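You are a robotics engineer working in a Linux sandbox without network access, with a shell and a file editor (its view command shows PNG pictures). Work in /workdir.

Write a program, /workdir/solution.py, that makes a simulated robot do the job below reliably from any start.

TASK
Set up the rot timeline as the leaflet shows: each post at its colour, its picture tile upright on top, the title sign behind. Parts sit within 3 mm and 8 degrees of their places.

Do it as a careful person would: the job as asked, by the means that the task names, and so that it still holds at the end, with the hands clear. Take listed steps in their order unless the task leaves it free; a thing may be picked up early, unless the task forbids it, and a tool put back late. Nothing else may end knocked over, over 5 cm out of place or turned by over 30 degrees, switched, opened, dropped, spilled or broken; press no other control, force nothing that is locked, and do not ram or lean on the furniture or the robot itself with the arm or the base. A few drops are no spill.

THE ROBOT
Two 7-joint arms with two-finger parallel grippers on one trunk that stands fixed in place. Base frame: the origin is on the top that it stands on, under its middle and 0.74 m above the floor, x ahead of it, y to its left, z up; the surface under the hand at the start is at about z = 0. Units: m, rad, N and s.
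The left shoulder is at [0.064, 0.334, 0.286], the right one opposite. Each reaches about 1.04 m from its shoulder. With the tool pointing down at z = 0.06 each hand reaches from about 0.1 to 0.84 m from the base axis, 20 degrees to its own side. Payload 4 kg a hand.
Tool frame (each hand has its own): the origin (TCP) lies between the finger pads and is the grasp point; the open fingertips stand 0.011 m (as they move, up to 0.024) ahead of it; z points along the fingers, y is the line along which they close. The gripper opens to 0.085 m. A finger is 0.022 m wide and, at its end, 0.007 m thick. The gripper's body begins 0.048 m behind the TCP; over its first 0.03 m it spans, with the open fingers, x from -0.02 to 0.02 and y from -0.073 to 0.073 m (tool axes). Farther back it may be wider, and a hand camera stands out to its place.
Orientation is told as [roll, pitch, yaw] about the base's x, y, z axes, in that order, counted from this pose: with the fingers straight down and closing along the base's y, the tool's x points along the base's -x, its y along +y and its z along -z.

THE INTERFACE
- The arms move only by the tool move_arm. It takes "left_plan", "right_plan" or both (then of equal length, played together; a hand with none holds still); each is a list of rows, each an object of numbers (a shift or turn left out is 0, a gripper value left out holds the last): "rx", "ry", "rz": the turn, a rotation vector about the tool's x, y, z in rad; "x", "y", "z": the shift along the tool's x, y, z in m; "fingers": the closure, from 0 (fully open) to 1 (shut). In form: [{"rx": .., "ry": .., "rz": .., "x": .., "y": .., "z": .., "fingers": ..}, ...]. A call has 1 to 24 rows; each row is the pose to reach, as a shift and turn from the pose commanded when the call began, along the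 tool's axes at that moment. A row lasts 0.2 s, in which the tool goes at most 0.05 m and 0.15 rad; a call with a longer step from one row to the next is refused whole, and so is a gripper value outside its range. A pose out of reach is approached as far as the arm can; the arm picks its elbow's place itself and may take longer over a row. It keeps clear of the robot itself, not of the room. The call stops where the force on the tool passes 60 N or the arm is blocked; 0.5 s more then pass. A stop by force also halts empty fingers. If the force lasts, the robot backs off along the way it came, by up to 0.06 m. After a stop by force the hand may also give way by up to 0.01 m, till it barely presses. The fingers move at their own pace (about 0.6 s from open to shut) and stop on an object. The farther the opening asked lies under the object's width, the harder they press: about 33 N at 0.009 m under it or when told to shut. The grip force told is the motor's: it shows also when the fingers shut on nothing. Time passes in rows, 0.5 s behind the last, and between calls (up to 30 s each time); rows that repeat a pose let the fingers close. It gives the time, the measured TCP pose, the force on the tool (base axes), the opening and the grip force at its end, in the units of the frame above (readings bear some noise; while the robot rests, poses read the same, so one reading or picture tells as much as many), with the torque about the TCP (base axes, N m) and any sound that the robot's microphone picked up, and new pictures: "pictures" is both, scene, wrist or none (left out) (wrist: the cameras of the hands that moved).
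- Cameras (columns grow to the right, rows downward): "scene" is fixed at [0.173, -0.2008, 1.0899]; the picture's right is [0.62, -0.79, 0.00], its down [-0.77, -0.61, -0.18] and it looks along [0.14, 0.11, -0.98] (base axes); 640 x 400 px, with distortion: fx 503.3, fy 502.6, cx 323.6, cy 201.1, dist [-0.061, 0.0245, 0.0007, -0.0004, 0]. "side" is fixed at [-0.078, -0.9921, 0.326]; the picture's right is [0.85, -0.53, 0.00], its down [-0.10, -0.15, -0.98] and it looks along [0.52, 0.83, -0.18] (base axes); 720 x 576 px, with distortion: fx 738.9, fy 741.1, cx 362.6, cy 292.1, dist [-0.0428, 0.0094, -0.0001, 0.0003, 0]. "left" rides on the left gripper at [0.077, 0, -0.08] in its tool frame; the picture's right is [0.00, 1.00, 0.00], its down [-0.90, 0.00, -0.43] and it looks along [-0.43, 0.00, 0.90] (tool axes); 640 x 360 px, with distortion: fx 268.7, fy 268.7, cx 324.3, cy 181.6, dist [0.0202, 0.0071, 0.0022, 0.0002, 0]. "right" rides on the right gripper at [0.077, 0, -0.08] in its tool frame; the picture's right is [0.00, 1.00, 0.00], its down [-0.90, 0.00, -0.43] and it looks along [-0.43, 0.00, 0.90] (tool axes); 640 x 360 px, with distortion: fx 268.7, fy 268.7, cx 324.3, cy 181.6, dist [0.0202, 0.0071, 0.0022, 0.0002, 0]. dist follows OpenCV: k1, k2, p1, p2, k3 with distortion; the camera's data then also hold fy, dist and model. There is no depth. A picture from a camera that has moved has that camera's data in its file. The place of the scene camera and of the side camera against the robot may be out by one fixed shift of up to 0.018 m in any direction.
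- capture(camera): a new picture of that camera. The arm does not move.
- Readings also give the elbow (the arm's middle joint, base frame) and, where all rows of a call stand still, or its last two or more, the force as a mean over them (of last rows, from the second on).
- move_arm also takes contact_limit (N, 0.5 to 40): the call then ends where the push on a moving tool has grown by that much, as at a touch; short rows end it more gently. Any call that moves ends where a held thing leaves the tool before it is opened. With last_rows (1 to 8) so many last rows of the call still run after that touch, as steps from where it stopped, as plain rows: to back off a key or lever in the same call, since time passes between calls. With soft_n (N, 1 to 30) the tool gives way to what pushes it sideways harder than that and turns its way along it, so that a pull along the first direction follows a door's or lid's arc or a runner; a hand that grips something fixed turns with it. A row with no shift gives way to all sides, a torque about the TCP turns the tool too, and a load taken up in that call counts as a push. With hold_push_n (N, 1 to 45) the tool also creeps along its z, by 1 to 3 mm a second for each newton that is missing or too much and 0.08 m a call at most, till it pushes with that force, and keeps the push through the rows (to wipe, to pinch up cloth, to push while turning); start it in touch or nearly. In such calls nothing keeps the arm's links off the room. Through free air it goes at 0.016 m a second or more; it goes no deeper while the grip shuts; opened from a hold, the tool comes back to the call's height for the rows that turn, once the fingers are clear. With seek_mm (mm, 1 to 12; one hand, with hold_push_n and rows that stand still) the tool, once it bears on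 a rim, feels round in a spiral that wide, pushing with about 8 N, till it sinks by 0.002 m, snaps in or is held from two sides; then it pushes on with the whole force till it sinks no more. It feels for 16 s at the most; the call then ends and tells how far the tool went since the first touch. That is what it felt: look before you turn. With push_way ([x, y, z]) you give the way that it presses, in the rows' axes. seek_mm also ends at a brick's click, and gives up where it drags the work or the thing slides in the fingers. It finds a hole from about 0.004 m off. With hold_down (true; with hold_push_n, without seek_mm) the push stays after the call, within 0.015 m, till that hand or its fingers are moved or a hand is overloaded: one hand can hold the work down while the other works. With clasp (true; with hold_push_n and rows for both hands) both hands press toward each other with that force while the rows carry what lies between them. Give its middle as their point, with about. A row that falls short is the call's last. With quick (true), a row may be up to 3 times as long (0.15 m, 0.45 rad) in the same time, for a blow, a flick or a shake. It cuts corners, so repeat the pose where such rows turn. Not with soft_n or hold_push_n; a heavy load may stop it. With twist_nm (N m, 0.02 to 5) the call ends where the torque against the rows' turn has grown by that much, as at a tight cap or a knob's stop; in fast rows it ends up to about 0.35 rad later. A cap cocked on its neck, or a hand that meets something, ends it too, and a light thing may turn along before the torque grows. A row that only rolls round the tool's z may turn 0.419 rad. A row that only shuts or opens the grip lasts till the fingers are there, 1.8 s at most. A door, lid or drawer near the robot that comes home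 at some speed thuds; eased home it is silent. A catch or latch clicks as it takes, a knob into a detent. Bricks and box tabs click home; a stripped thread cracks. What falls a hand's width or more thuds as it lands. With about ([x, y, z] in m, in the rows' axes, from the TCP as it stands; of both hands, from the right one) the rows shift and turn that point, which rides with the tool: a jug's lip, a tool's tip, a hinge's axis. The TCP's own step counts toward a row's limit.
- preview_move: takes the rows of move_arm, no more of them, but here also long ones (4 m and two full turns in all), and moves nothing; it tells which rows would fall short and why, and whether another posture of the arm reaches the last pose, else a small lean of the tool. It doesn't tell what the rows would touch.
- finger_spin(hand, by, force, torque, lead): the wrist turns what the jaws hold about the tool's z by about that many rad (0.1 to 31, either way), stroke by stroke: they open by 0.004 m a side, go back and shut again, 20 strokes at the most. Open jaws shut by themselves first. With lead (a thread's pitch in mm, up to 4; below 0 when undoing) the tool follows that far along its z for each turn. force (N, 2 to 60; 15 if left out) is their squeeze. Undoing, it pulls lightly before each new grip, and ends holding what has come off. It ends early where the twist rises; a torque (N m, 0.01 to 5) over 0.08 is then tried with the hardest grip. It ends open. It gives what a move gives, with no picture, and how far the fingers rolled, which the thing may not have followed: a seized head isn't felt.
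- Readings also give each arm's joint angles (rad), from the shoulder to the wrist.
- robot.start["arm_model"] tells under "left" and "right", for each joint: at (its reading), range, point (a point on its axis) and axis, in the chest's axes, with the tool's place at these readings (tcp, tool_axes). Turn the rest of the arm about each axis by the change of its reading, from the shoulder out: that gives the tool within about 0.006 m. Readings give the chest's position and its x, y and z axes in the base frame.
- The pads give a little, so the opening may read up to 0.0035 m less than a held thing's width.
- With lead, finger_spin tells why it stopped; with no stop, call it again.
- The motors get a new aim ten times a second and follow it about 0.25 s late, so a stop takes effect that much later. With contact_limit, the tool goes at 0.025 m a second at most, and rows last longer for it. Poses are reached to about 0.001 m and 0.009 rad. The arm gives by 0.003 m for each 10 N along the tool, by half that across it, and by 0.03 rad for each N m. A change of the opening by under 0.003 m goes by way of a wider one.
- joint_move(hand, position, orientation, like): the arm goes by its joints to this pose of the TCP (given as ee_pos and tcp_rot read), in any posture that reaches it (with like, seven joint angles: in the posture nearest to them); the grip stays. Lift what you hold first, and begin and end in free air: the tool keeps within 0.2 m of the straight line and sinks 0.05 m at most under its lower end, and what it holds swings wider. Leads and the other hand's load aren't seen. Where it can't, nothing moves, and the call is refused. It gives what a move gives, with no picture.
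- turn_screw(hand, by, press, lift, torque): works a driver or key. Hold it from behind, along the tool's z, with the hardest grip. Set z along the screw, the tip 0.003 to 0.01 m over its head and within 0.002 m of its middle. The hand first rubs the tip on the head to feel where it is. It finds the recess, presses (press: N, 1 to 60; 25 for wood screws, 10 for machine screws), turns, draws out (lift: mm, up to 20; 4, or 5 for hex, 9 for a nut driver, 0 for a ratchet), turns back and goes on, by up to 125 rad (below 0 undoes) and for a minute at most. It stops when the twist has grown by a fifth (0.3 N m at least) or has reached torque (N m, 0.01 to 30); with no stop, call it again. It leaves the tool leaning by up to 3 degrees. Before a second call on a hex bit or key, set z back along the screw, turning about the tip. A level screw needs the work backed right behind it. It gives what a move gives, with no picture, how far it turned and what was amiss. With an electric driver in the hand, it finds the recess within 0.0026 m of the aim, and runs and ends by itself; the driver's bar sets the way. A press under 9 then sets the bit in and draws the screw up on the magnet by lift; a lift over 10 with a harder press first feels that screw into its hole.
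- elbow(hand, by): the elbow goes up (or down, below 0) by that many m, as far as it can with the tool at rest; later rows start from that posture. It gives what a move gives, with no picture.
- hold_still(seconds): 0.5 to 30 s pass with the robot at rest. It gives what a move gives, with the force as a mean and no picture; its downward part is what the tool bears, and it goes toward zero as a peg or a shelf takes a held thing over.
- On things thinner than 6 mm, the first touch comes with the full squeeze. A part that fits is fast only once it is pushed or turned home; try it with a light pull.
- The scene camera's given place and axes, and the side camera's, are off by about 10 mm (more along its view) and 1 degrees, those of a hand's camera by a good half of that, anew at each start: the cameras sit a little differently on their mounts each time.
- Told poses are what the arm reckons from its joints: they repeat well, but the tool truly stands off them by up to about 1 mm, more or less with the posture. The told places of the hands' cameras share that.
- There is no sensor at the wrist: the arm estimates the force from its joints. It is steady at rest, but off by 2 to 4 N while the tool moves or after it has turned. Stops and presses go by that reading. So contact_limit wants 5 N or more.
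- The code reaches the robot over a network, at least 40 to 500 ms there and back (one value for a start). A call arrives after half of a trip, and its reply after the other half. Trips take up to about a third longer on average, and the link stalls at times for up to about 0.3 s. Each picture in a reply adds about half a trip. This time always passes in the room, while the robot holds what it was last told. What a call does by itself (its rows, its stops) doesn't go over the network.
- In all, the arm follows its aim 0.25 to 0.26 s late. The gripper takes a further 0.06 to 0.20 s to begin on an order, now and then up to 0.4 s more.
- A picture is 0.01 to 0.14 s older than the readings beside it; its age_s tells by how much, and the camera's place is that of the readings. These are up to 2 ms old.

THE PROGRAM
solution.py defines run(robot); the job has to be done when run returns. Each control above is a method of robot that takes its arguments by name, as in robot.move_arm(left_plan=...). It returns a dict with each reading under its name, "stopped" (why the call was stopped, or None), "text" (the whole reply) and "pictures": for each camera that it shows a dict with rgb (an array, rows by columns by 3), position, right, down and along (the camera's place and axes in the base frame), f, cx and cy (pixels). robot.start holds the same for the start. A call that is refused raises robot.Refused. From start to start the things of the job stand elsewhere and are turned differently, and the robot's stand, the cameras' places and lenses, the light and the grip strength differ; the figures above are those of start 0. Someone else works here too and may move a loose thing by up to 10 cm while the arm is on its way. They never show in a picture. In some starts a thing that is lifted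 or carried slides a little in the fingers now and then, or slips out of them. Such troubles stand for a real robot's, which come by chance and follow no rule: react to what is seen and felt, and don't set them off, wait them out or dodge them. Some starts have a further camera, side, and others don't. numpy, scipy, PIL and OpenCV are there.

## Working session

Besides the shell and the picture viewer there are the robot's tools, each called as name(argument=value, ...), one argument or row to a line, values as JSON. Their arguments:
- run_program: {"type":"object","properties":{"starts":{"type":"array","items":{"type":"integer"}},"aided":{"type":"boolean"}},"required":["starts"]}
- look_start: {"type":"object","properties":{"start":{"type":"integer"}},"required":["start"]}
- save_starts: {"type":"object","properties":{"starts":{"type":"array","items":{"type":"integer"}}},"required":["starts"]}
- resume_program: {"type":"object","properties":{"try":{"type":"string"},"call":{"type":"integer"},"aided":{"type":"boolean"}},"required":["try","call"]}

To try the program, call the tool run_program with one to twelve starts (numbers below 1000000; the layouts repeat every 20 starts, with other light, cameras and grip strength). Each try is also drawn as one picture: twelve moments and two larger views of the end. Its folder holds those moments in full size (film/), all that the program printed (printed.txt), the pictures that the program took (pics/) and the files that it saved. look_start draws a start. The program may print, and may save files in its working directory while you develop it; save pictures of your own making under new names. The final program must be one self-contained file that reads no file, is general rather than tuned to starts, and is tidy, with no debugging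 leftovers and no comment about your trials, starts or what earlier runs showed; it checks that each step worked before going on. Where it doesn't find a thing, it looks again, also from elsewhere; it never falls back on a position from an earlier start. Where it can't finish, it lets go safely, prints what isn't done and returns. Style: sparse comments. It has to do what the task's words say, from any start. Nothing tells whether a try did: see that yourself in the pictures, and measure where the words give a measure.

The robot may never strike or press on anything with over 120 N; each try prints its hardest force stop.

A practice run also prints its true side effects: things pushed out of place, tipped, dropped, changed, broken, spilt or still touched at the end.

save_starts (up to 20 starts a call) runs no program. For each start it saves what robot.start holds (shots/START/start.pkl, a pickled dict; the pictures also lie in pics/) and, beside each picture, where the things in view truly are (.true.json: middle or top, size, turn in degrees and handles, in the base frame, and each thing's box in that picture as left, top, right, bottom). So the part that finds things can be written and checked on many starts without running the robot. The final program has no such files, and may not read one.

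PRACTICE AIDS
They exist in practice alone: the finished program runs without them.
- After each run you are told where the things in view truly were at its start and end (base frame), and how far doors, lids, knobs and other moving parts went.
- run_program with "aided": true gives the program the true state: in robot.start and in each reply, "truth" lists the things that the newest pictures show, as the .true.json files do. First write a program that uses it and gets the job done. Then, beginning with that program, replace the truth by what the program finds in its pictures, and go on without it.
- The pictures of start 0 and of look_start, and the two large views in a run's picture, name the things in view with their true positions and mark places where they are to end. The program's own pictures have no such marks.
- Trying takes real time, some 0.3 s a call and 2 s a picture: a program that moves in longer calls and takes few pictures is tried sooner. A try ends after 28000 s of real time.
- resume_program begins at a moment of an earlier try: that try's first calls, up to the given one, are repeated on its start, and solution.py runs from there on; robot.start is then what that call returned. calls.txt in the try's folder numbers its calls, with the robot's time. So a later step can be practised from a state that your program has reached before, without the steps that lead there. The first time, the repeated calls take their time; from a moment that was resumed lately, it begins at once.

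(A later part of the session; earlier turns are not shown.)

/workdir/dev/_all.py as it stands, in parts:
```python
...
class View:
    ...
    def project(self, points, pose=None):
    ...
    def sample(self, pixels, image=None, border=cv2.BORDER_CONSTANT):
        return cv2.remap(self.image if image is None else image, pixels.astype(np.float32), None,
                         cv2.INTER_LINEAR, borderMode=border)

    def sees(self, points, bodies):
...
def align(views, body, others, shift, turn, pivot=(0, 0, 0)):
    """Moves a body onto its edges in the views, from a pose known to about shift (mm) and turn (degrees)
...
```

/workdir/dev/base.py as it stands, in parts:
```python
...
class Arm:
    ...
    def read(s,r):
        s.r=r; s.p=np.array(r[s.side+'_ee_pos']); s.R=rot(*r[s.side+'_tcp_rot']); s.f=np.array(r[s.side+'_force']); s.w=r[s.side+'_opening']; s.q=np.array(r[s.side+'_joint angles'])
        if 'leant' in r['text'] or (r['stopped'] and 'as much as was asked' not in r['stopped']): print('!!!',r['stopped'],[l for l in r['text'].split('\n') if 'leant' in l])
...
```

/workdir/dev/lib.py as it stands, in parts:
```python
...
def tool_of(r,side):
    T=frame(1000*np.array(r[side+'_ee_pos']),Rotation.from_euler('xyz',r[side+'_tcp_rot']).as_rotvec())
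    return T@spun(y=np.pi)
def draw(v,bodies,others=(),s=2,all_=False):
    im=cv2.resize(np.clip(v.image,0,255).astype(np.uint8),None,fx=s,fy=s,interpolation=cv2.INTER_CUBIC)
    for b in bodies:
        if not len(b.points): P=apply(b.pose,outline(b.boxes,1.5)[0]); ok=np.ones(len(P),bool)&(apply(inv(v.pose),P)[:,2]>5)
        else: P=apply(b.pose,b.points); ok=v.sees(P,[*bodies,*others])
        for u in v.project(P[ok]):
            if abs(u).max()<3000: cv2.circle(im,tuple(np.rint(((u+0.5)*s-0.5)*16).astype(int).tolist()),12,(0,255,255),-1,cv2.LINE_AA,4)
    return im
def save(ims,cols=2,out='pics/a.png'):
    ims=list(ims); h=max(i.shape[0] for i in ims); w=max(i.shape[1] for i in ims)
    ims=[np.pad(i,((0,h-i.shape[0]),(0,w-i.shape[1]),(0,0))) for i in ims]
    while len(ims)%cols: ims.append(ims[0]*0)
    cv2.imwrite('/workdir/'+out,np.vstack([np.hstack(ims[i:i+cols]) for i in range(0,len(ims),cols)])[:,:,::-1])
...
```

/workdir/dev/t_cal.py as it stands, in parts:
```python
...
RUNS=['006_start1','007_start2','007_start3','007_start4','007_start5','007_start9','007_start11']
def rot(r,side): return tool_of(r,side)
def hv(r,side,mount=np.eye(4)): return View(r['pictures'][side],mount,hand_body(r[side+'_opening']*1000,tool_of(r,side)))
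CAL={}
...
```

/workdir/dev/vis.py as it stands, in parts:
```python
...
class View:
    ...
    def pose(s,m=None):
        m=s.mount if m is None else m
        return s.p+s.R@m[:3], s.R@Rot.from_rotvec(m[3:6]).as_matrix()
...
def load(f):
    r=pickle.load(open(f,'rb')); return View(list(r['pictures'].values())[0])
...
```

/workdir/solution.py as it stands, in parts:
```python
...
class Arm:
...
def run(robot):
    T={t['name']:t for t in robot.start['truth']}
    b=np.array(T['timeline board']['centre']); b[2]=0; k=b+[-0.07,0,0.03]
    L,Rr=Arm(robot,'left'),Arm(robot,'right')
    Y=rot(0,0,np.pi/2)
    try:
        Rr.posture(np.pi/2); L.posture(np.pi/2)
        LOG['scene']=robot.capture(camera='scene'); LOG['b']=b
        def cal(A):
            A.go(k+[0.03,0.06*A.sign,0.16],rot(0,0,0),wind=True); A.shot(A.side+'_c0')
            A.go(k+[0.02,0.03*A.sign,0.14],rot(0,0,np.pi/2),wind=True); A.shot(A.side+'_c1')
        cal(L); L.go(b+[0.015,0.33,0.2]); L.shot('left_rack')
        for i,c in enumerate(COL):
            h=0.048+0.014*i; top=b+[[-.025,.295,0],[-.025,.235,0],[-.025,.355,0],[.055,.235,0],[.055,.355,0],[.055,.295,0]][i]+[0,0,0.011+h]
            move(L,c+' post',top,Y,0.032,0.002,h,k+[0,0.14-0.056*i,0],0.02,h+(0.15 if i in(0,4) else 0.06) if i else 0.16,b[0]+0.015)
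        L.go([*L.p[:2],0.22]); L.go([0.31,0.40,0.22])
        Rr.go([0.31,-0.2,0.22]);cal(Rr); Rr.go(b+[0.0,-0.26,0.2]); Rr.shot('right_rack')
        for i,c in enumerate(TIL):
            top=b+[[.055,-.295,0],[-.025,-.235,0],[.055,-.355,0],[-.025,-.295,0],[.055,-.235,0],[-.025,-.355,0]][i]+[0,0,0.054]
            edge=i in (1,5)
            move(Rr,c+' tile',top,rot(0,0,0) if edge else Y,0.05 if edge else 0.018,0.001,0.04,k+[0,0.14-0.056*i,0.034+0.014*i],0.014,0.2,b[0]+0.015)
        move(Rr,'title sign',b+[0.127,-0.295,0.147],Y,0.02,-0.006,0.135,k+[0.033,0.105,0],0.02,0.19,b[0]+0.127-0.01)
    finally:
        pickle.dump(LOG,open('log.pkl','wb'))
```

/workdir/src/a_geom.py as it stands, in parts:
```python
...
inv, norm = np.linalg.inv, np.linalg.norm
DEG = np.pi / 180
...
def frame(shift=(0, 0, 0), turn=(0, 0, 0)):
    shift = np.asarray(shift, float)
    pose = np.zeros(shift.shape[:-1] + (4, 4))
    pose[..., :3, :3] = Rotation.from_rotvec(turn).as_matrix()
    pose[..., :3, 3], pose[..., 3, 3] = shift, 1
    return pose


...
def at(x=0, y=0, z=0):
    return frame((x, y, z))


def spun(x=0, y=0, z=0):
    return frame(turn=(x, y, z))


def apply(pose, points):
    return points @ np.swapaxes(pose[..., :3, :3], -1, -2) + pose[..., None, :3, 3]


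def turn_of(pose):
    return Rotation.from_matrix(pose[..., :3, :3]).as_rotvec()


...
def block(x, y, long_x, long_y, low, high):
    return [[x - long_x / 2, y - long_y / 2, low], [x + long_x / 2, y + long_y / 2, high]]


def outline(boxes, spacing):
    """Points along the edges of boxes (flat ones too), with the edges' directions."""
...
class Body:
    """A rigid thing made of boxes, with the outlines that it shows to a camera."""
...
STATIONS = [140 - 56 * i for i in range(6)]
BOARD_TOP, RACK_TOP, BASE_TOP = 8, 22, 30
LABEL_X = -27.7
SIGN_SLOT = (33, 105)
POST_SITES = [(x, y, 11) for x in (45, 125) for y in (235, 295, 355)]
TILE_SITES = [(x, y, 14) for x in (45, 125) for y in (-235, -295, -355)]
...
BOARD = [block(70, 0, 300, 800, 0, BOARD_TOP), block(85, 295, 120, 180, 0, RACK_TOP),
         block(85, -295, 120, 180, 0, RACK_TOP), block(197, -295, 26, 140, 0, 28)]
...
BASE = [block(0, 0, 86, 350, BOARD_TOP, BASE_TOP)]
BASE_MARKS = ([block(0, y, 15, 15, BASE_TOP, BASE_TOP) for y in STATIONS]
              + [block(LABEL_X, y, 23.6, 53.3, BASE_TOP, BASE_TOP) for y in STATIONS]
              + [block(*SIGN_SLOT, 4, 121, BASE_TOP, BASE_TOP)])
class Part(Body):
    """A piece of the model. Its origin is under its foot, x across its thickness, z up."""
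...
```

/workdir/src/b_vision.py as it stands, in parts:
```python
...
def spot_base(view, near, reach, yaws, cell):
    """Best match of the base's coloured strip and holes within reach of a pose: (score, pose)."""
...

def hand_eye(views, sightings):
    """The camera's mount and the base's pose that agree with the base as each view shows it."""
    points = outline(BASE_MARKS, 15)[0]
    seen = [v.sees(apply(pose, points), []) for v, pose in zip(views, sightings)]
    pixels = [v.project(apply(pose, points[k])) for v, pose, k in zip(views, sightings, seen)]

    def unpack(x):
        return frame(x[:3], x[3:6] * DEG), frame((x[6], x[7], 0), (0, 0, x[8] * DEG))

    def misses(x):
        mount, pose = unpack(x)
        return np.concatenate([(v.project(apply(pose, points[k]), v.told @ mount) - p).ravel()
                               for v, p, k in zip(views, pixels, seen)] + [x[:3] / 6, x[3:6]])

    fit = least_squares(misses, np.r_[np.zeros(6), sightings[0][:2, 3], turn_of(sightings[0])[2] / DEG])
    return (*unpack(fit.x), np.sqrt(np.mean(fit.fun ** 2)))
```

View /workdir/pics/a.png

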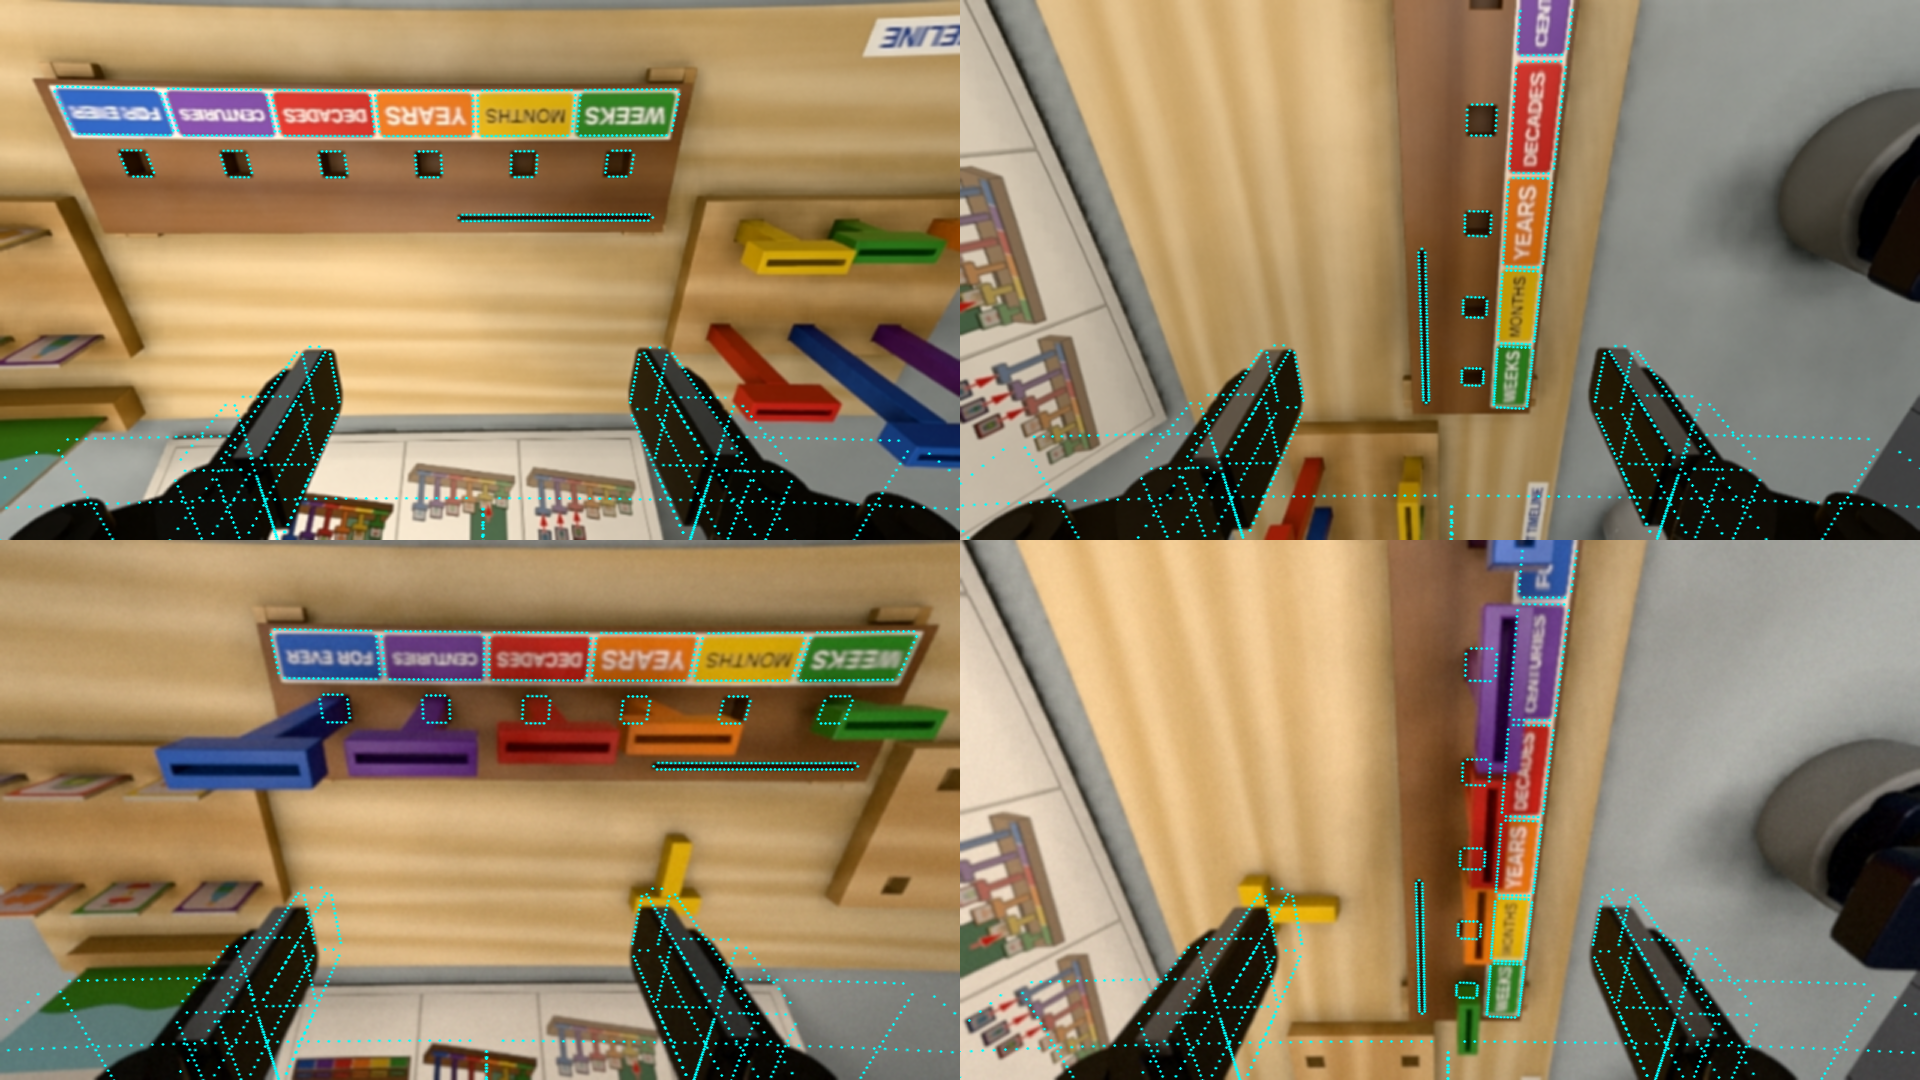

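```bash
cd /workdir; cat > dev/meas3.py <<'E'
from t_cal import *
CAL=pickle.load(open('/workdir/dev/cal.pkl','rb'))
names='hx hw hl sx sy sw sl lx lw ll lz lp ly'.split()
g0=np.array([0,15,15,33,105,4,121,-27.7,23.6,53.3,30,56,0.])
def marks(g):
    d=dict(zip(names,g))
    return [block(d['hx']*0,y,d['hw'],d['hl'],30,30) for y in STATIONS]+[block(d['lx'],y/56*d['lp']+d['ly'],d['lw'],d['ll'],d['lz'],d['lz']) for y in STATIONS]+[block(d['sx'],d['sy'],d['sw'],d['sl'],30,30)]
def pts(g):
    P=[];W=[]
    for (lo,hi),(l0,h0) in zip(np.array(marks(g)),np.array(marks(g0))):
        p,w=outline([[l0,h0]],3); t=(p-l0)/np.maximum(h0-l0,1e-9); P.append(lo+t*(hi-lo)); W.append(w)
    return np.vstack(P),np.vstack(W)
P0,W=pts(g0); JP=np.array([pts(g0+np.eye(len(g0))[k])[0]-P0 for k in range(len(g0))])
def find(v,P,W,pose,span):
    uv=v.project(P,pose); t=v.project(P+W,pose)-uv; t/=norm(t,axis=1,keepdims=True); n=t[:,::-1]*[-1,1]
    s=np.arange(-span-2,span+2.1,.25); c=np.mean([v.sample(uv[:,None]+s[:,None]*n[:,None]+k*t[:,None]) for k in(-1,0,1)],0)
    g=4*norm(gaussian_filter1d(c,2,axis=1,order=1),axis=2); i=g[:,8:-8].argmax(1)+8;k=np.arange(len(i)); a,b,c=g[k,i-1],g[k,i],g[k,i+1]
    return uv+(s[i]+np.clip((a-c)/(8*np.minimum(a-2*b+c,-1e-6)),-.2,.2))[:,None]*n,n,(b>=a)&(b>=c)&(b>5)
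for run in RUNS:
    L=pickle.load(open(f'/workdir/runs/{run}/log.pkl','rb')); b=L['b']*1000; K=at(b[0]-70,b[1],0); m,B=CAL[run,'left']
    keys=['left_c0','left_c1','green post_3','yellow post_3']; V=[hv(L[k],'left',m) for k in keys]
    ex=[]
    for v in V:
        base=Body(BASE,B,BASE_MARKS); align([v],base,[],2,0.3,(0,0,30)); ex.append(inv(v.pose)@B@inv(base.pose)@v.pose)
    x=np.r_[g0,m[:3,3],turn_of(m)/DEG,B[:2,3],0,np.zeros(6*len(V))]; ng=len(g0)
    def un(x):
        P=apply(frame((x[ng+6],x[ng+7],0),(0,0,x[ng+8]*DEG)),P0+np.tensordot(x[:ng]-g0,JP,1)); M=frame(x[ng:ng+3],x[ng+3:ng+6]*DEG); e=x[ng+9:].reshape(-1,6)
        return P,[v.told@M@frame(k[:3],k[3:]*DEG) for v,k in zip(V,e)]
    for it,span in enumerate([2,2,1.5,1.5]):
        P,Ts=un(x)
        if it==0: Ts=[v.pose@e for v,e in zip(V,ex)]; P=apply(B,P0)
        obs=[]
        for j,(v,T) in enumerate(zip(V,Ts)):
            q,n,ok=find(v,P,W,T,span); ok&=v.sees(P,[]); 
            if j>1: ok&=v.project(P)[:,1]<150
            obs.append((q,n,ok))
        def res(x):
            P,Ts=un(x)
            return np.concatenate([((v.project(P[ok],T)-q[ok])*n[ok]).sum(1) for v,T,(q,n,ok) in zip(V,Ts,obs)]+[(x[:ng]-g0)/10,(x[ng+9:].reshape(-1,6)/[.3,.3,.3,.04,.04,.04]).ravel()*.5])
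        s=least_squares(res,x,loss='soft_l1',f_scale=.3); x=s.x
    print(run,round(np.median(abs(s.fun)),3),dict(zip(names,x[:ng].round(2).tolist())),x[ng:ng+6],x[ng+6:ng+8]-K[:2,3],x[ng+8].round(2)); print(x[ng+9:].reshape(-1,6))
E
python3 dev/meas3.py
```

```text
006_start1 0.097 {'hx': 0.0, 'hw': 14.74, 'hl': 14.77, 'sx': 33.07, 'sy': 104.83, 'sw': 3.71, 'sl': 120.76, 'lx': -28.24, 'lw': 24.39, 'll': 52.75, 'lz': 30.72, 'lp': 56.01, 'ly': -0.03} [ 2.56 -0.05 -0.19 -0.19 -0.37 -0.34] [ 0.52 -0.79] 0.12
[[-0.    0.01 -0.02  0.01  0.    0.03]
 [-0.02  0.01  0.11 -0.01  0.01 -0.03]
 [-0.03  0.09 -0.15 -0.   -0.   -0.  ]
 [ 0.05 -0.12  0.04  0.   -0.01  0.01]]
007_start2 0.083 {'hx': 0.0, 'hw': 15.18, 'hl': 15.16, 'sx': 33.05, 'sy': 104.91, 'sw': 4.06, 'sl': 121.0, 'lx': -27.94, 'lw': 24.51, 'll': 53.39, 'lz': 30.65, 'lp': 56.15, 'ly': -0.08} [ -0.57   1.23 -14.77   0.01  -0.03  -1.06] [-0.36  1.13] 0.04
[[ 0.   -0.04  0.1   0.    0.01 -0.01]
 [ 0.01  0.26 -0.01 -0.01 -0.01  0.01]
 [-0.03 -0.08 -0.08  0.01 -0.    0.01]
 [ 0.02 -0.03 -0.01  0.    0.   -0.  ]]
007_start3 0.102 {'hx': 0.0, 'hw': 14.98, 'hl': 15.0, 'sx': 33.1, 'sy': 104.96, 'sw': 3.9, 'sl': 120.94, 'lx': -28.01, 'lw': 24.46, 'll': 53.13, 'lz': 30.97, 'lp': 56.0, 'ly': -0.05} [ 5.48  7.97  6.3   0.05  0.56 -0.36] [ 0.97 -0.07] 0.04
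[[-0.   -0.03  0.06  0.    0.    0.02]
 [-0.    0.19  0.38 -0.02  0.   -0.03]
 [-0.08 -0.05 -0.34  0.   -0.01 -0.  ]
 [ 0.08 -0.06 -0.06  0.    0.    0.01]]
007_start4 0.098 {'hx': 0.0, 'hw': 14.93, 'hl': 14.97, 'sx': 33.05, 'sy': 104.96, 'sw': 3.87, 'sl': 120.81, 'lx': -27.99, 'lw': 24.49, 'll': 53.06, 'lz': 30.64, 'lp': 56.0, 'ly': -0.02} [ 1.95 -0.1   4.83 -0.06  0.37 -0.77] [ 0.23 -0.22] -0.05
[[ 0.    0.01 -0.02  0.01  0.    0.01]
 [-0.01  0.15  0.03 -0.02 -0.   -0.01]
 [-0.05 -0.21  0.    0.01 -0.    0.  ]
 [ 0.05  0.01 -0.01 -0.    0.   -0.  ]]
007_start5 0.109 {'hx': 0.0, 'hw': 15.02, 'hl': 15.02, 'sx': 33.1, 'sy': 104.98, 'sw': 3.88, 'sl': 121.03, 'lx': -28.0, 'lw': 24.48, 'll': 53.12, 'lz': 31.02, 'lp': 56.03, 'ly': -0.05} [ 0.67  7.24 -2.85  0.42  0.19 -0.39] [-0.55  1.56] 0.0
[[-0.    0.06 -0.15  0.    0.    0.03]
 [-0.03  0.22  0.29 -0.02 -0.   -0.01]
 [-0.1  -0.2  -0.    0.01 -0.   -0.  ]
 [ 0.15 -0.06 -0.04  0.    0.01 -0.  ]]
007_start9 0.084 {'hx': 0.0, 'hw': 15.08, 'hl': 15.13, 'sx': 33.09, 'sy': 104.85, 'sw': 4.01, 'sl': 121.19, 'lx': -27.96, 'lw': 24.57, 'll': 53.27, 'lz': 30.81, 'lp': 56.05, 'ly': -0.09} [-0.69  2.03 -3.   -0.11  0.62  0.35] [0.3  1.12] 0.04
[[-0.    0.01 -0.02  0.   -0.    0.01]
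 [-0.06  0.04  0.1  -0.   -0.01  0.  ]
 [-0.09 -0.09  0.06  0.   -0.   -0.  ]
 [ 0.22  0.03 -0.16 -0.    0.02 -0.01]]
007_start11 0.099 {'hx': 0.0, 'hw': 15.11, 'hl': 15.15, 'sx': 33.04, 'sy': 104.83, 'sw': 4.02, 'sl': 120.9, 'lx': -27.91, 'lw': 24.51, 'll': 53.42, 'lz': 30.71, 'lp': 56.13, 'ly': -0.06} [ -1.1    2.51 -11.56   0.36   0.16   0.7 ] [-1.13 -0.35] 0.02
[[-0.   -0.06  0.15  0.   -0.    0.02]
 [ 0.02  0.14 -0.09 -0.01  0.01 -0.02]
 [-0.01  0.05 -0.02 -0.   -0.    0.  ]
 [-0.01 -0.13 -0.02  0.   -0.    0.  ]]
```

```bash
cd /workdir; python3 - <<'E'
s=open('/workdir/src/a_geom.py').read()
s=s.replace("LABEL_X = -27.7","LABEL_X, LABEL_TOP = -28, 30.8").replace("block(LABEL_X, y, 23.6, 53.3, BASE_TOP, BASE_TOP)","block(LABEL_X, y, 24.5, 53.2, LABEL_TOP, LABEL_TOP)")
open('/workdir/src/a_geom.py','w').write(s)
E
cat > dev/t_cal2.py <<'E'
from t_cal import *
import lib
src=open('/workdir/src/b_vision.py').read(); src=src[src.index('def hand_eye'):].split('\n\n\n')[0].replace('x[3:6]])','x[3:6], x[8:]*300])'); exec(src)
for run in RUNS:
    L=pickle.load(open(f'/workdir/runs/{run}/log.pkl','rb')); b=L['b']*1000; K=at(b[0]-70,b[1],0)
    for side in ('left','right'):
        V=[hv(L[side+k],side) for k in ('_c0','_c1')]; S=[]
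        oth=[]
        if side=='right':
            for i in range(6):
                p=Part('post',i); p.pose=K@at(0,STATIONS[i],16); oth.append(p)
        for v in V:
            s,Q=spot_base(v,K,50,np.arange(-5,5.1,1),2) if side=="left" else spot_base(v,K,8,[-1,0,1],2)
            base=Body(BASE,Q,BASE_MARKS); q=align([v],base,oth,(3,3,7),1,(0,0,30)); q=align([v],base,oth,(2,2,2),0.5,(0,0,30))
            S.append(base.pose); print('   ',side,round(s,2),round(q,2),(base.pose-K)[:3,3],turn_of(base.pose)/DEG)
        m,B,e=hand_eye(V,S); print(run,'mount',m[:3,3],turn_of(m)/DEG,'base',(B-K)[:2,3],round(turn_of(B)[2]/DEG,2),'rms',round(e,2)); CAL[run,side]=(m,B)
pickle.dump(CAL,open('/workdir/dev/cal.pkl','wb'))
E
python3 dev/t_cal2.py | grep mount
cat > dev/t_part.py <<'E'
from t_cal import *
CAL=pickle.load(open('/workdir/dev/cal.pkl','rb'))
TIL=['apple core','carton','shirt','tin can','bottle','cracked cup']
PS=[1,0,2,3,5,4]; TS=[4,0,5,1,3,2]
ims=[]
for run in RUNS:
    L=pickle.load(open(f'/workdir/runs/{run}/log.pkl','rb')); b=L['b']*1000; K=at(b[0]-70,b[1],0)
    for kind,side,sites,order in [('post','left',POST_SITES,PS),('tile','right',TILE_SITES,TS)]:
        m,B=CAL[run,side]; board=Body(BOARD,K); parts=[Part(kind,i) for i in range(6)]
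        for p,k in zip(parts,order): p.pose=K@at(*sites[k])
        for i,p in enumerate(parts):
            name=p.name if kind=='post' else TIL[i]+' tile'
            if name+'_0' not in L or abs(L[name+'_0'][side+'_tcp_rot'][2]-1.57)>0.1: continue
            P0=p.pose.copy(); p.pose=B@inv(K)@P0; v=hv(L[name+'_0'],side,m); oth=[board,*parts[i+1:]]
            q=align([v],p,oth,(1.5,1.5,0.7),(1,1,1)); s=f'{run} {name:17} rack q {q:.2f} top {apply(inv(P0)@p.pose,np.array([[0,0,p.tall]]))[0]-[0,0,p.tall]} {turn_of(p.pose)/DEG}'
            if run==sys.argv[1] and i in (0,3,4): ims.append(draw(v,[p],oth,3)[150:950,660:1260])
            T1=tool_of(L[name+'_1'],side); G=inv(T1)@p.pose; G=inv(spun(y=np.pi)@spun(z=-np.pi/2))@at(0,(p.pose-T1)[1,3],(p.pose-T1)[2,3]); G=inv(spun(z=np.pi/2)@spun(y=np.pi))@at(0,(p.pose-T1)[1,3],(p.pose-T1)[2,3])
            for key in ('_1','_3'):
                r=L.get(name+key)
                if r is None or r[side+'_opening']<0.001: continue
                v=hv(r,side,m); p.pose=P1=tool_of(r,side)@G
                q=align([v],p,oth if key=='_1' else [],(0.6,0.7,3),(0.7,0.4,0.4),(0,0,p.tall-10)); D=inv(P1)@p.pose
                s+=f' |{key} q {q:.2f} foot {D[:3,3]} {turn_of(D)/DEG}'
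                if run==sys.argv[1] and i in (0,3,4) and key=='_3': ims.append(draw(v,[p],[],3)[280:1080,660:1260])
            print(s); p.pose=P0
save([cv2.resize(i,None,fx=.6,fy=.6,interpolation=cv2.INTER_AREA) for i in ims],4)
E
python3 dev/t_part.py 006_start1 > /tmp/o.txt; grep -E "start1 |start4|start9" /tmp/o.txt | cut -c5-
```

```text
006_start1 mount [2.94 1.66 0.1 ] [ 0.22 -0.46 -0.26] base [ 0.21 -0.75] 0.0 rms 0.14
006_start1 mount [-0.71  5.81 -3.12] [ 0.22 -0.14 -0.17] base [ 0.22 -0.08] -0.0 rms 0.12
007_start2 mount [ -0.96   1.63 -14.75] [ 0.06  0.02 -1.01] base [-0.17  0.93] -0.0 rms 0.14
007_start2 mount [  6.31  -0.95 -12.52] [ 0.31 -0.54  0.64] base [-0.78 -0.24] 0.0 rms 0.17
007_start3 mount [5.91 8.14 6.62] [ 0.09  0.43 -0.37] base [ 1.08 -0.33] -0.0 rms 0.12
007_start3 mount [-4.15  7.62 -0.07] [ 0.32 -0.13 -0.47] base [ 0.34 -0.29] -0.0 rms 0.16
007_start4 mount [1.76 0.21 4.66] [-0.01  0.4  -0.82] base [ 0.36 -0.43] -0.0 rms 0.09
007_start4 mount [-0.53  0.37  9.83] [-0.05  0.24 -0.46] base [ 0.63 -0.42] -0.0 rms 0.15
007_start5 mount [ 0.94  7.36 -2.65] [ 0.44  0.09 -0.41] base [-0.43  1.27] -0.0 rms 0.1
007_start5 mount [-0.23  6.2  -0.57] [ 0.4  -0.63 -0.31] base [-0.03  0.  ] -0.0 rms 0.1
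007_start9 mount [-0.32  2.41 -2.73] [0.   0.51 0.36] base [0.27 0.99] 0.0 rms 0.07
007_start9 mount [ 3.07 -0.11  6.82] [ 0.12  0.35 -0.08] base [ 0.15 -0.11] -0.0 rms 0.2
007_start11 mount [ -1.26   2.66 -11.53] [0.37 0.19 0.74] base [-0.98 -0.43] 0.0 rms 0.13
007_start11 mount [-1.41 -4.28  1.24] [ 0.02 -0.44 -0.11] base [-1.21  0.01] 0.0 rms 0.19
start1 green post        rack q 1.00 top [ 0.26  1.46 -1.68] [-0.13 -0.55  0.02] |_1 q 0.78 foot [-0.08  0.58  0.24] [ 0.23 -0.03  0.44] |_3 q 0.71 foot [-0.34 -0.05  0.76] [-0.02  0.01  0.39]
start1 yellow post       rack q 0.99 top [-0.03  0.8  -1.01] [-0.17 -0.33  0.1 ] |_1 q 0.68 foot [0.09 0.47 0.23] [-0.12 -0.14  0.44]
start1 orange post       rack q 0.91 top [-0.17  1.06 -0.98] [-0.42 -0.68 -0.17] |_1 q 0.82 foot [-0.42  1.17  0.15] [0.06 0.23 0.21] |_3 q 0.76 foot [-0.38 -0.22  1.35] [-0.42  0.3  -0.53]
start1 red post          rack q 0.80 top [-0.04  1.73 -1.37] [-1.38  0.02  0.08] |_1 q 0.77 foot [0.92 1.81 0.61] [-0.12 -0.82  0.46] |_3 q 0.70 foot [0.91 0.43 1.46] [-0.49 -0.68  0.11]
start1 purple post       rack q 0.95 top [-0.39  1.49 -1.53] [-0.4  -0.11 -0.  ] |_1 q 0.77 foot [-0.05  0.62  0.31] [-0.12 -0.04  0.27] |_3 q 0.77 foot [ 0.22 -0.71 -4.32] [-0.41 -0.17 -0.16]
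start1 blue post         rack q 0.95 top [ 0.15  1.5  -1.62] [-0.51 -0.17 -0.05] |_1 q 0.79 foot [1.3  2.4  0.09] [ 0.36 -0.74  0.36] |_3 q 0.67 foot [ 0.6  -0.5   1.49] [-0.56 -0.42 -0.05]
start1 apple core tile   rack q 0.74 top [0.5  0.77 0.09] [-0.16 -0.1  -0.66] |_1 q 0.95 foot [ 0.38  0.63 -0.37] [ 0.19 -0.05  0.03] |_3 q 1.00 foot [ 0.55  0.11 -4.49] [ 0.03 -0.02  0.02]
start1 tin can tile      rack q 0.78 top [0.53 0.59 0.05] [-0.09  0.03 -0.75] |_1 q 0.89 foot [ 0.27  0.72 -0.22] [-0.12  0.19  0.02] |_3 q 1.00 foot [ 0.27  0.43 -0.14] [ 0.26 -0.14 -0.1 ]
start1 bottle tile       rack q 0.78 top [0.38 0.86 0.07] [-0.35 -0.33 -0.54] |_1 q 0.92 foot [ 0.43  0.8  -0.38] [0.01 0.08 0.07] |_3 q 0.99 foot [ 0.26  0.63 -0.36] [ 0.12 -0.09 -0.05]
start4 green post        rack q 0.88 top [ 0.61  0.54 -0.93] [ 0.55 -0.35  0.04] |_1 q 0.55 foot [ 0.3  -0.5   0.67] [ 0.03 -0.01  0.44] |_3 q 0.69 foot [ 0.77 -0.54  1.44] [ 0.19 -0.09  0.7 ]
start4 yellow post       rack q 0.99 top [ 0.29  0.49 -1.14] [ 0.55 -0.32 -0.01] |_1 q 0.83 foot [1.12 0.29 0.71] [ 0.58 -0.02 -0.52] |_3 q 0.75 foot [ 0.83 -1.17  1.4 ] [-0.06  0.17  0.91]
start4 orange post       rack q 0.92 top [ 0.63  0.89 -0.99] [-0.22 -0.82 -0.03] |_1 q 0.65 foot [ 0.25 -0.26  0.62] [-0.42  0.44  0.95]
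start4 red post          rack q 0.85 top [ 0.75  1.41 -1.12] [-0.94  0.4   0.11] |_1 q 0.62 foot [-0.03 -0.61  1.26] [-0.91  0.51  1.02] |_3 q 0.67 foot [0.42 0.68 1.14] [0.14 0.43 0.41]
start4 purple post       rack q 0.85 top [ 0.68  0.39 -0.66] [ 0.22 -0.06 -0.08] |_1 q 0.64 foot [ 0.41  1.56 -0.26] [ 0.72 -0.01  0.71] |_3 q 0.72 foot [ 0.61 -0.81  1.6 ] [0.03 0.03 0.48]
start4 blue post         rack q 0.94 top [ 0.55  0.9  -1.03] [ 0.01 -0.21 -0.06] |_1 q 0.82 foot [ 0.76 -0.03  0.11] [-0.35 -0.01  0.71] |_3 q 0.71 foot [ 0.8  -1.4   0.48] [-0.94  0.14  0.58]
start4 apple core tile   rack q 0.90 top [-0.13  1.02 -0.05] [-0.04  0.17 -0.1 ] |_1 q 0.94 foot [-0.28  0.4   0.04] [ 0.19 -0.13 -0.01] |_3 q 0.99 foot [-0.25  0.38  0.15] [-0.06 -0.11 -0.  ]
start4 shirt tile        rack q 0.94 top [-0.23  1.21 -0.  ] [-0.19 -0.25 -0.31] |_1 q 1.00 foot [-0.1   0.02  0.49] [-0.31 -0.07  0.14] |_3 q 1.00 foot [-0.27  0.3   0.71] [ 0.01 -0.15 -0.12]
start4 tin can tile      rack q 0.81 top [-0.18  0.7   0.01] [0.3  0.55 0.42] |_1 q 0.99 foot [-0.24  0.62  0.5 ] [-0.05  0.06  0.04] |_3 q 1.00 foot [0.03 0.27 0.31] [ 0.2  -0.08 -0.08]
start4 bottle tile       rack q 0.83 top [-0.34  0.83  0.09] [0.07 1.05 0.21] |_1 q 0.98 foot [ 0.12  0.77 -0.44] [-0.33 -0.14  0.11] |_3 q 1.00 foot [-0.41  0.48 -0.22] [ 0.24  0.06 -0.05]
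start9 green post        rack q 1.00 top [-0.21  1.65 -0.57] [-0.19 -0.26 -0.11] |_1 q 0.65 foot [0.09 0.6  0.69] [0.21 0.01 0.11] |_3 q 0.81 foot [-0.15  0.91  0.63] [0.44 0.08 0.17]
start9 yellow post       rack q 1.00 top [-0.02  2.07 -1.05] [ 0.62 -0.31 -0.03] |_1 q 0.82 foot [ 0.23  0.41 -0.01] [ 0.55 -0.06  0.38]
start9 orange post       rack q 0.97 top [-0.2   1.71 -0.72] [ 0.2   0.25 -0.1 ] |_1 q 0.95 foot [-0.8   1.39 -0.35] [ 0.61  0.57 -0.04] |_3 q 0.80 foot [-0.54  0.01  1.  ] [-0.05  0.52  0.28]
start9 red post          rack q 0.92 top [-0.05  2.41 -0.6 ] [-1.64 -0.1  -0.15] |_1 q 0.75 foot [-0.29  2.17  0.05] [0.19 0.02 0.33] |_3 q 0.90 foot [-0.02  1.51  0.29] [-0.01  0.14  0.27]
start9 purple post       rack q 0.95 top [-0.32  1.68 -0.74] [-0.24 -0.52 -0.01] |_1 q 0.84 foot [0.07 1.01 0.22] [ 0.19 -0.    0.07] |_3 q 0.80 foot [ 0.37  0.17 -1.17] [-0.5  -0.42 -0.19]
start9 blue post         rack q 0.94 top [-0.14  2.35 -0.89] [-0.12 -0.   -0.08] |_1 q 0.82 foot [0.12 0.75 0.35] [-0.06 -0.08  0.11] |_3 q 0.85 foot [ 0.24 -0.15 -3.81] [-0.96 -0.07  0.22]
start9 apple core tile   rack q 0.69 top [0.23 1.02 0.42] [-0.22 -0.89  0.06] |_1 q 0.90 foot [-0.24  0.34  0.29] [ 0.01 -0.28 -0.17] |_3 q 1.00 foot [-0.14  0.19  0.73] [-0.02 -0.34 -0.24]
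start9 shirt tile        rack q 0.85 top [-0.23  0.81  0.35] [-0.03 -0.31  0.01] |_1 q 0.96 foot [-0.28 -0.01  1.86] [-0.04 -0.3  -0.1 ] |_3 q 0.97 foot [-0.06  0.34  0.35] [ 0.12 -0.53 -0.29]
start9 tin can tile      rack q 0.77 top [0.1  0.59 0.44] [ 0.03  0.27 -0.38] |_1 q 0.96 foot [-0.35  0.29  0.34] [-0.   -0.33 -0.13] |_3 q 1.00 foot [-0.52 -0.19  0.06] [ 0.16 -0.26 -0.18]
start9 bottle tile       rack q 0.50 top [1.88 3.21 0.29] [-0.81  2.39 -0.34] |_1 q 0.96 foot [-0.31  0.1  -1.09] [ 0.03 -0.35 -0.1 ] |_3 q 0.94 foot [ 0.05 -0.44 -1.57] [-0.04 -0.4  -0.07]
```

View /workdir/pics/a.png

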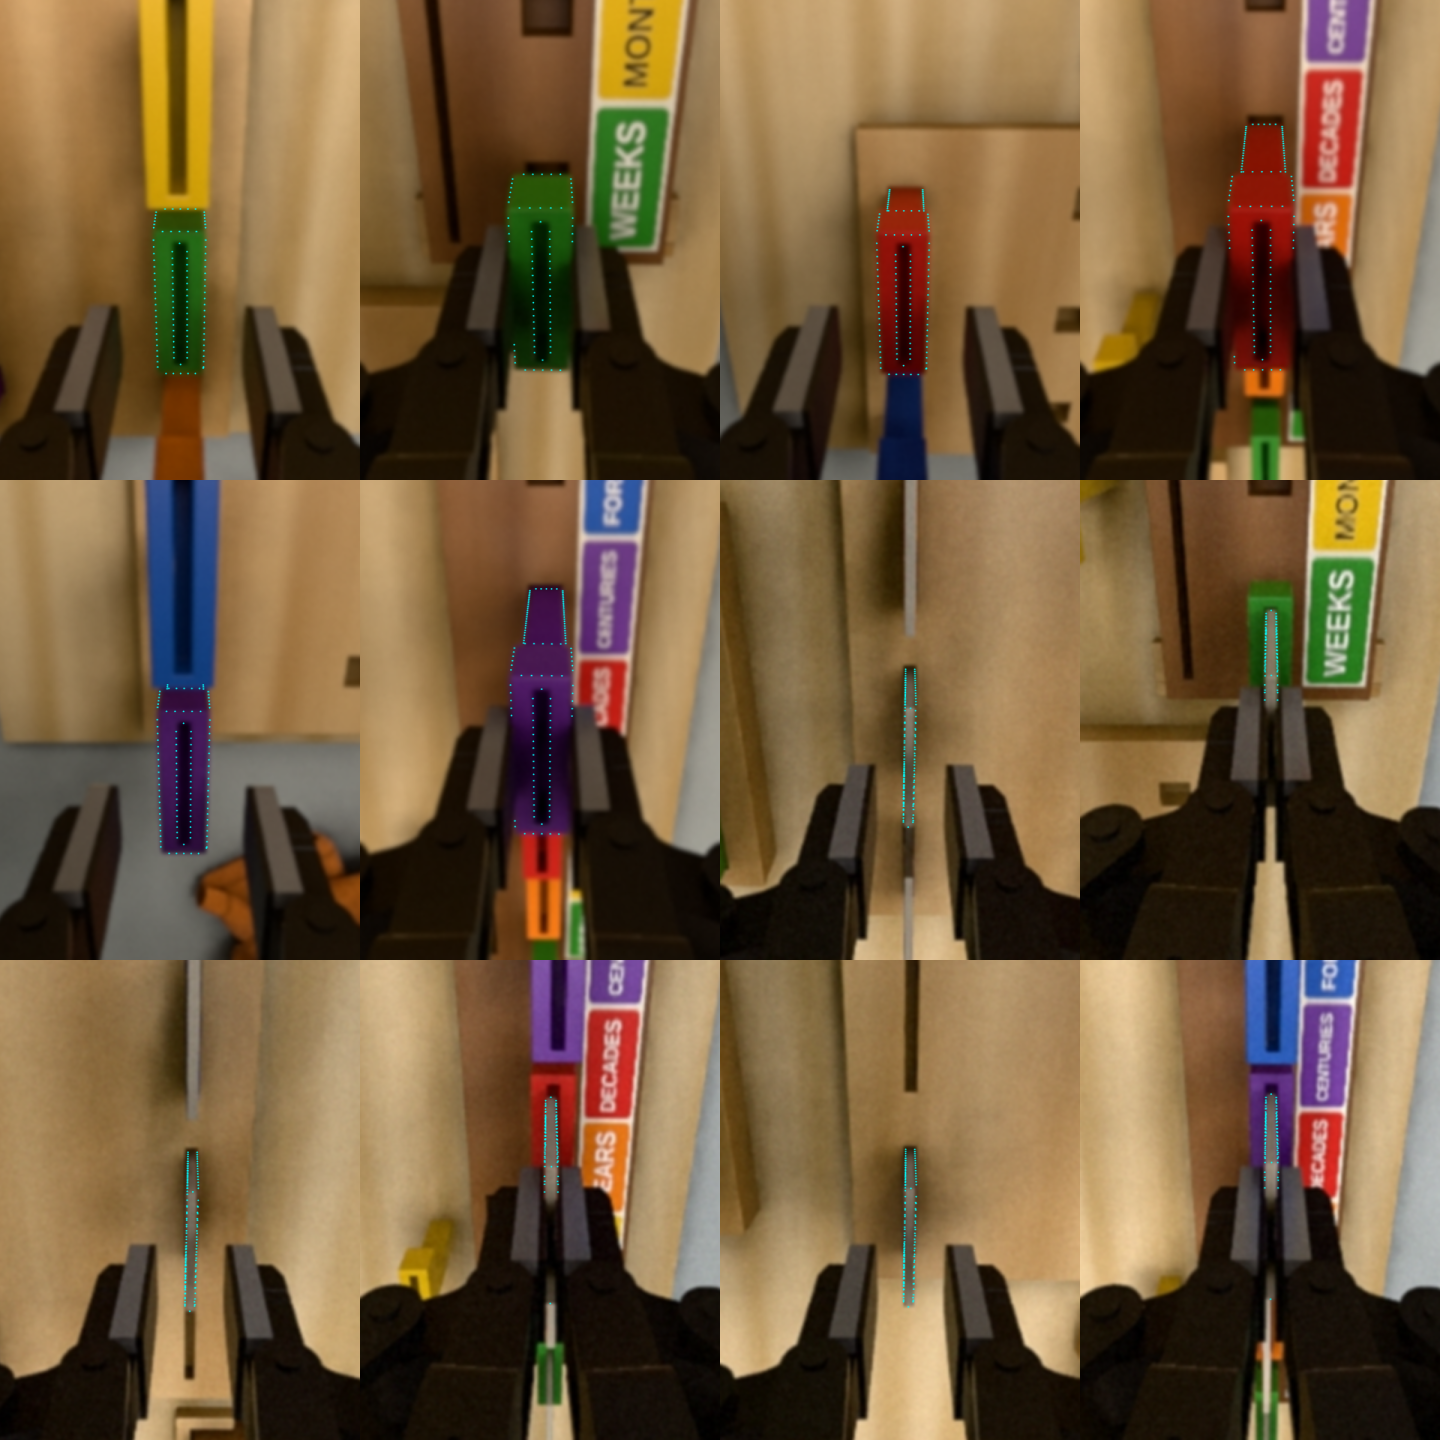

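```bash
cd /workdir; sed 's/^CAL=pickle/GAM=float(sys.argv[1]); _hv=hv\ndef hv(*a):\n    v=_hv(*a); v.image=cv2.GaussianBlur(255*(np.float32(a[0]["pictures"][a[1]]["rgb"])\/255)**GAM,(0,0),0.7); return v\nCAL=pickle/; s/; print(x\[ng+9:\].reshape(-1,6))//; s/(b>5)/(b>1.5)/' dev/meas3.py > dev/meas4.py; python3 dev/meas4.py 2.2
cat > dev/meas5.py <<'E'
from t_cal import *
src=open('/workdir/dev/meas3.py').read(); exec(src[src.index('def find'):src.index('for run in')].replace('(b>5)','(b>1.5)'))
GAM=float(sys.argv[1]); _hv=hv
def hv(*a):
    v=_hv(*a); v.image=cv2.GaussianBlur(255*(np.float32(a[0]["pictures"][a[1]]["rgb"])/255)**GAM,(0,0),0.7); return v
CAL=pickle.load(open('/workdir/dev/cal.pkl','rb')); PS=[1,0,2,3,5,4]
names='hw hl hh sw sl st z'.split(); g0=np.array([14,48,16,4,41,14,0.])
def marks(g,H):
    d=dict(zip(names,g)); H=H+d['z']
    return [block(0,0,d['hw'],d['hl'],H-d['hh'],H),block(0,0,d['st'],d['st'],0,H-d['hh']),block(0,0,d['sw'],d['sl'],H,H)]
def pts(g,H):
    P=[];W=[]
    for (lo,hi),(l0,h0) in zip(np.array(marks(g,H)),np.array(marks(g0,H))):
        p,w=outline([[l0,h0]],2); t=(p-l0)/np.maximum(h0-l0,1e-9); P.append(lo+t*(hi-lo)); W.append(w)
    return np.vstack(P),np.vstack(W)
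for run in RUNS:
    L=pickle.load(open(f'/workdir/runs/{run}/log.pkl','rb')); b=L['b']*1000; K=at(b[0]-70,b[1],0); m,B=CAL[run,'left']
    parts=[Part('post',i) for i in range(6)]; board=Body(BOARD,K)
    for p,k in zip(parts,PS): p.pose=B@at(*POST_SITES[k])
    obs=[]; key=['left_rack']+[p.name+'_0' for p in parts]
    for j,k in enumerate(key):
        v=hv(L[k],'left',m)
        for i,p in enumerate(parts):
            if i<j-1: continue
            P0=p.pose.copy(); oth=[board]+[q for q in parts[max(j-1,0):] if q is not p]
            if align([v],p,oth,(1,1,.7),.3)>0.7:
                P,W=pts(g0,p.tall); Pw=apply(p.pose,P); q,n,ok=find(v,Pw,W,v.pose,1.5); ok&=v.sees(Pw,oth+[p])
                JP=np.array([pts(g0+np.eye(7)[k],p.tall)[0]-P for k in range(7)])
                obs.append((v,i,j,apply(P0,P[ok]),JP[:,ok],q[ok],n[ok]))
            p.pose=P0
    def res(x):
        e=x[7:19].reshape(6,2); c=x[19:].reshape(-1,3)
        return np.concatenate([((v.project(P+np.tensordot(x[:7],JP,1)+np.r_[e[i],0]+c[j])-q)*n).sum(1) for v,i,j,P,JP,q,n in obs]+[x[19:]*5,x[:19]/10])
    s=least_squares(res,np.zeros(19+21),loss='soft_l1',f_scale=.3); x=s.x
    print(run,np.median(abs(s.fun)).round(2),dict(zip(names,(g0+x[:7]).round(2).tolist())),x[7:19].reshape(6,2).mean(0),x[7:19].reshape(6,2).std(0))
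E
python3 dev/meas5.py 1; python3 dev/meas5.py 2.2
```

```text
006_start1 0.105 {'hx': 0.0, 'hw': 15.31, 'hl': 15.35, 'sx': 33.11, 'sy': 104.9, 'sw': 4.39, 'sl': 121.55, 'lx': -28.06, 'lw': 24.44, 'll': 53.44, 'lz': 30.65, 'lp': 56.07, 'ly': -0.07} [ 2.16 -0.04 -0.27 -0.2  -0.29 -0.27] [ 0.53 -0.74] 0.06
007_start2 0.099 {'hx': 0.0, 'hw': 15.43, 'hl': 15.39, 'sx': 33.05, 'sy': 104.96, 'sw': 4.38, 'sl': 121.32, 'lx': -27.0, 'lw': 26.29, 'll': 53.77, 'lz': 30.6, 'lp': 56.21, 'ly': -0.05} [ -0.87   0.98 -14.8   -0.05   0.02  -1.09] [-0.23  1.  ] 0.08
007_start3 0.091 {'hx': 0.0, 'hw': 15.36, 'hl': 15.36, 'sx': 33.08, 'sy': 104.94, 'sw': 4.38, 'sl': 121.36, 'lx': -27.87, 'lw': 24.48, 'll': 53.6, 'lz': 30.84, 'lp': 56.04, 'ly': -0.03} [ 5.57  7.84  6.39  0.03  0.54 -0.42] [ 0.99 -0.15] 0.07
007_start4 0.095 {'hx': 0.0, 'hw': 15.3, 'hl': 15.4, 'sx': 33.07, 'sy': 104.97, 'sw': 4.31, 'sl': 121.29, 'lx': -27.88, 'lw': 24.52, 'll': 53.59, 'lz': 30.69, 'lp': 56.08, 'ly': -0.04} [ 1.82 -0.12  4.76 -0.07  0.4  -0.73] [ 0.21 -0.21] -0.09
007_start5 0.1 {'hx': 0.0, 'hw': 15.31, 'hl': 15.37, 'sx': 33.08, 'sy': 104.92, 'sw': 4.35, 'sl': 121.44, 'lx': -27.89, 'lw': 24.47, 'll': 53.58, 'lz': 30.9, 'lp': 56.1, 'ly': -0.02} [ 0.84  6.79 -2.81  0.32  0.15 -0.51] [-0.43  1.4 ] 0.09
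007_start9 0.093 {'hx': 0.0, 'hw': 15.35, 'hl': 15.39, 'sx': 33.09, 'sy': 104.86, 'sw': 4.37, 'sl': 121.43, 'lx': -27.05, 'lw': 26.31, 'll': 53.7, 'lz': 30.53, 'lp': 56.18, 'ly': -0.1} [-0.71  1.68 -2.99 -0.18  0.63  0.23] [0.42 0.97] 0.15
007_start11 0.098 {'hx': 0.0, 'hw': 15.32, 'hl': 15.36, 'sx': 33.07, 'sy': 104.86, 'sw': 4.35, 'sl': 121.14, 'lx': -26.95, 'lw': 26.26, 'll': 53.81, 'lz': 30.67, 'lp': 56.17, 'ly': -0.04} [ -1.4    2.33 -11.62   0.32   0.23   0.68] [-1.08 -0.44] 0.04
006_start1 0.24 {'hw': 13.6, 'hl': 47.21, 'hh': 15.18, 'sw': 3.74, 'sl': 40.7, 'st': 13.46, 'z': 0.41} [-0.23  0.62] [0.07 0.31]
007_start2 0.19 {'hw': 13.71, 'hl': 47.45, 'hh': 15.34, 'sw': 4.03, 'sl': 41.04, 'st': 13.49, 'z': 0.62} [-0.11  0.24] [0.07 0.21]
007_start3 0.2 {'hw': 13.68, 'hl': 47.67, 'hh': 15.23, 'sw': 3.95, 'sl': 41.15, 'st': 13.53, 'z': 0.25} [-0.49  0.35] [0.07 0.14]
007_start4 0.22 {'hw': 13.71, 'hl': 47.78, 'hh': 15.25, 'sw': 3.82, 'sl': 41.18, 'st': 13.43, 'z': 0.42} [0.22 0.17] [0.06 0.09]
007_start5 0.17 {'hw': 13.69, 'hl': 47.58, 'hh': 15.28, 'sw': 3.93, 'sl': 41.19, 'st': 13.43, 'z': 0.64} [-0.31  0.01] [0.12 0.13]
007_start9 0.17 {'hw': 13.69, 'hl': 47.54, 'hh': 15.3, 'sw': 4.0, 'sl': 41.16, 'st': 13.47, 'z': 0.53} [-0.47  0.02] [0.11 0.15]
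007_start11 0.19 {'hw': 13.75, 'hl': 47.64, 'hh': 15.34, 'sw': 3.97, 'sl': 41.14, 'st': 13.55, 'z': 0.32} [-0.04  0.41] [0.05 0.12]
006_start1 0.22 {'hw': 13.82, 'hl': 47.67, 'hh': 15.25, 'sw': 4.1, 'sl': 41.28, 'st': 13.78, 'z': 0.63} [-0.27  0.61] [0.06 0.25]
007_start2 0.21 {'hw': 13.75, 'hl': 47.53, 'hh': 15.39, 'sw': 4.24, 'sl': 41.37, 'st': 13.57, 'z': 0.73} [-0.12  0.23] [0.06 0.19]
007_start3 0.21 {'hw': 13.73, 'hl': 47.66, 'hh': 15.31, 'sw': 4.2, 'sl': 41.22, 'st': 13.77, 'z': 0.72} [-0.6   0.18] [0.12 0.13]
007_start4 0.21 {'hw': 13.82, 'hl': 47.84, 'hh': 15.27, 'sw': 4.09, 'sl': 41.52, 'st': 13.55, 'z': 0.52} [0.19 0.16] [0.05 0.06]
007_start5 0.18 {'hw': 13.79, 'hl': 47.68, 'hh': 15.3, 'sw': 4.17, 'sl': 41.5, 'st': 13.6, 'z': 0.8} [-0.31 -0.01] [0.13 0.06]
007_start9 0.19 {'hw': 13.73, 'hl': 47.58, 'hh': 15.38, 'sw': 4.22, 'sl': 41.42, 'st': 13.61, 'z': 0.54} [-0.48 -0.01] [0.07 0.1 ]
007_start11 0.21 {'hw': 13.75, 'hl': 47.7, 'hh': 15.42, 'sw': 4.19, 'sl': 41.58, 'st': 13.63, 'z': 0.38} [-0.06  0.4 ] [0.04 0.08]
```

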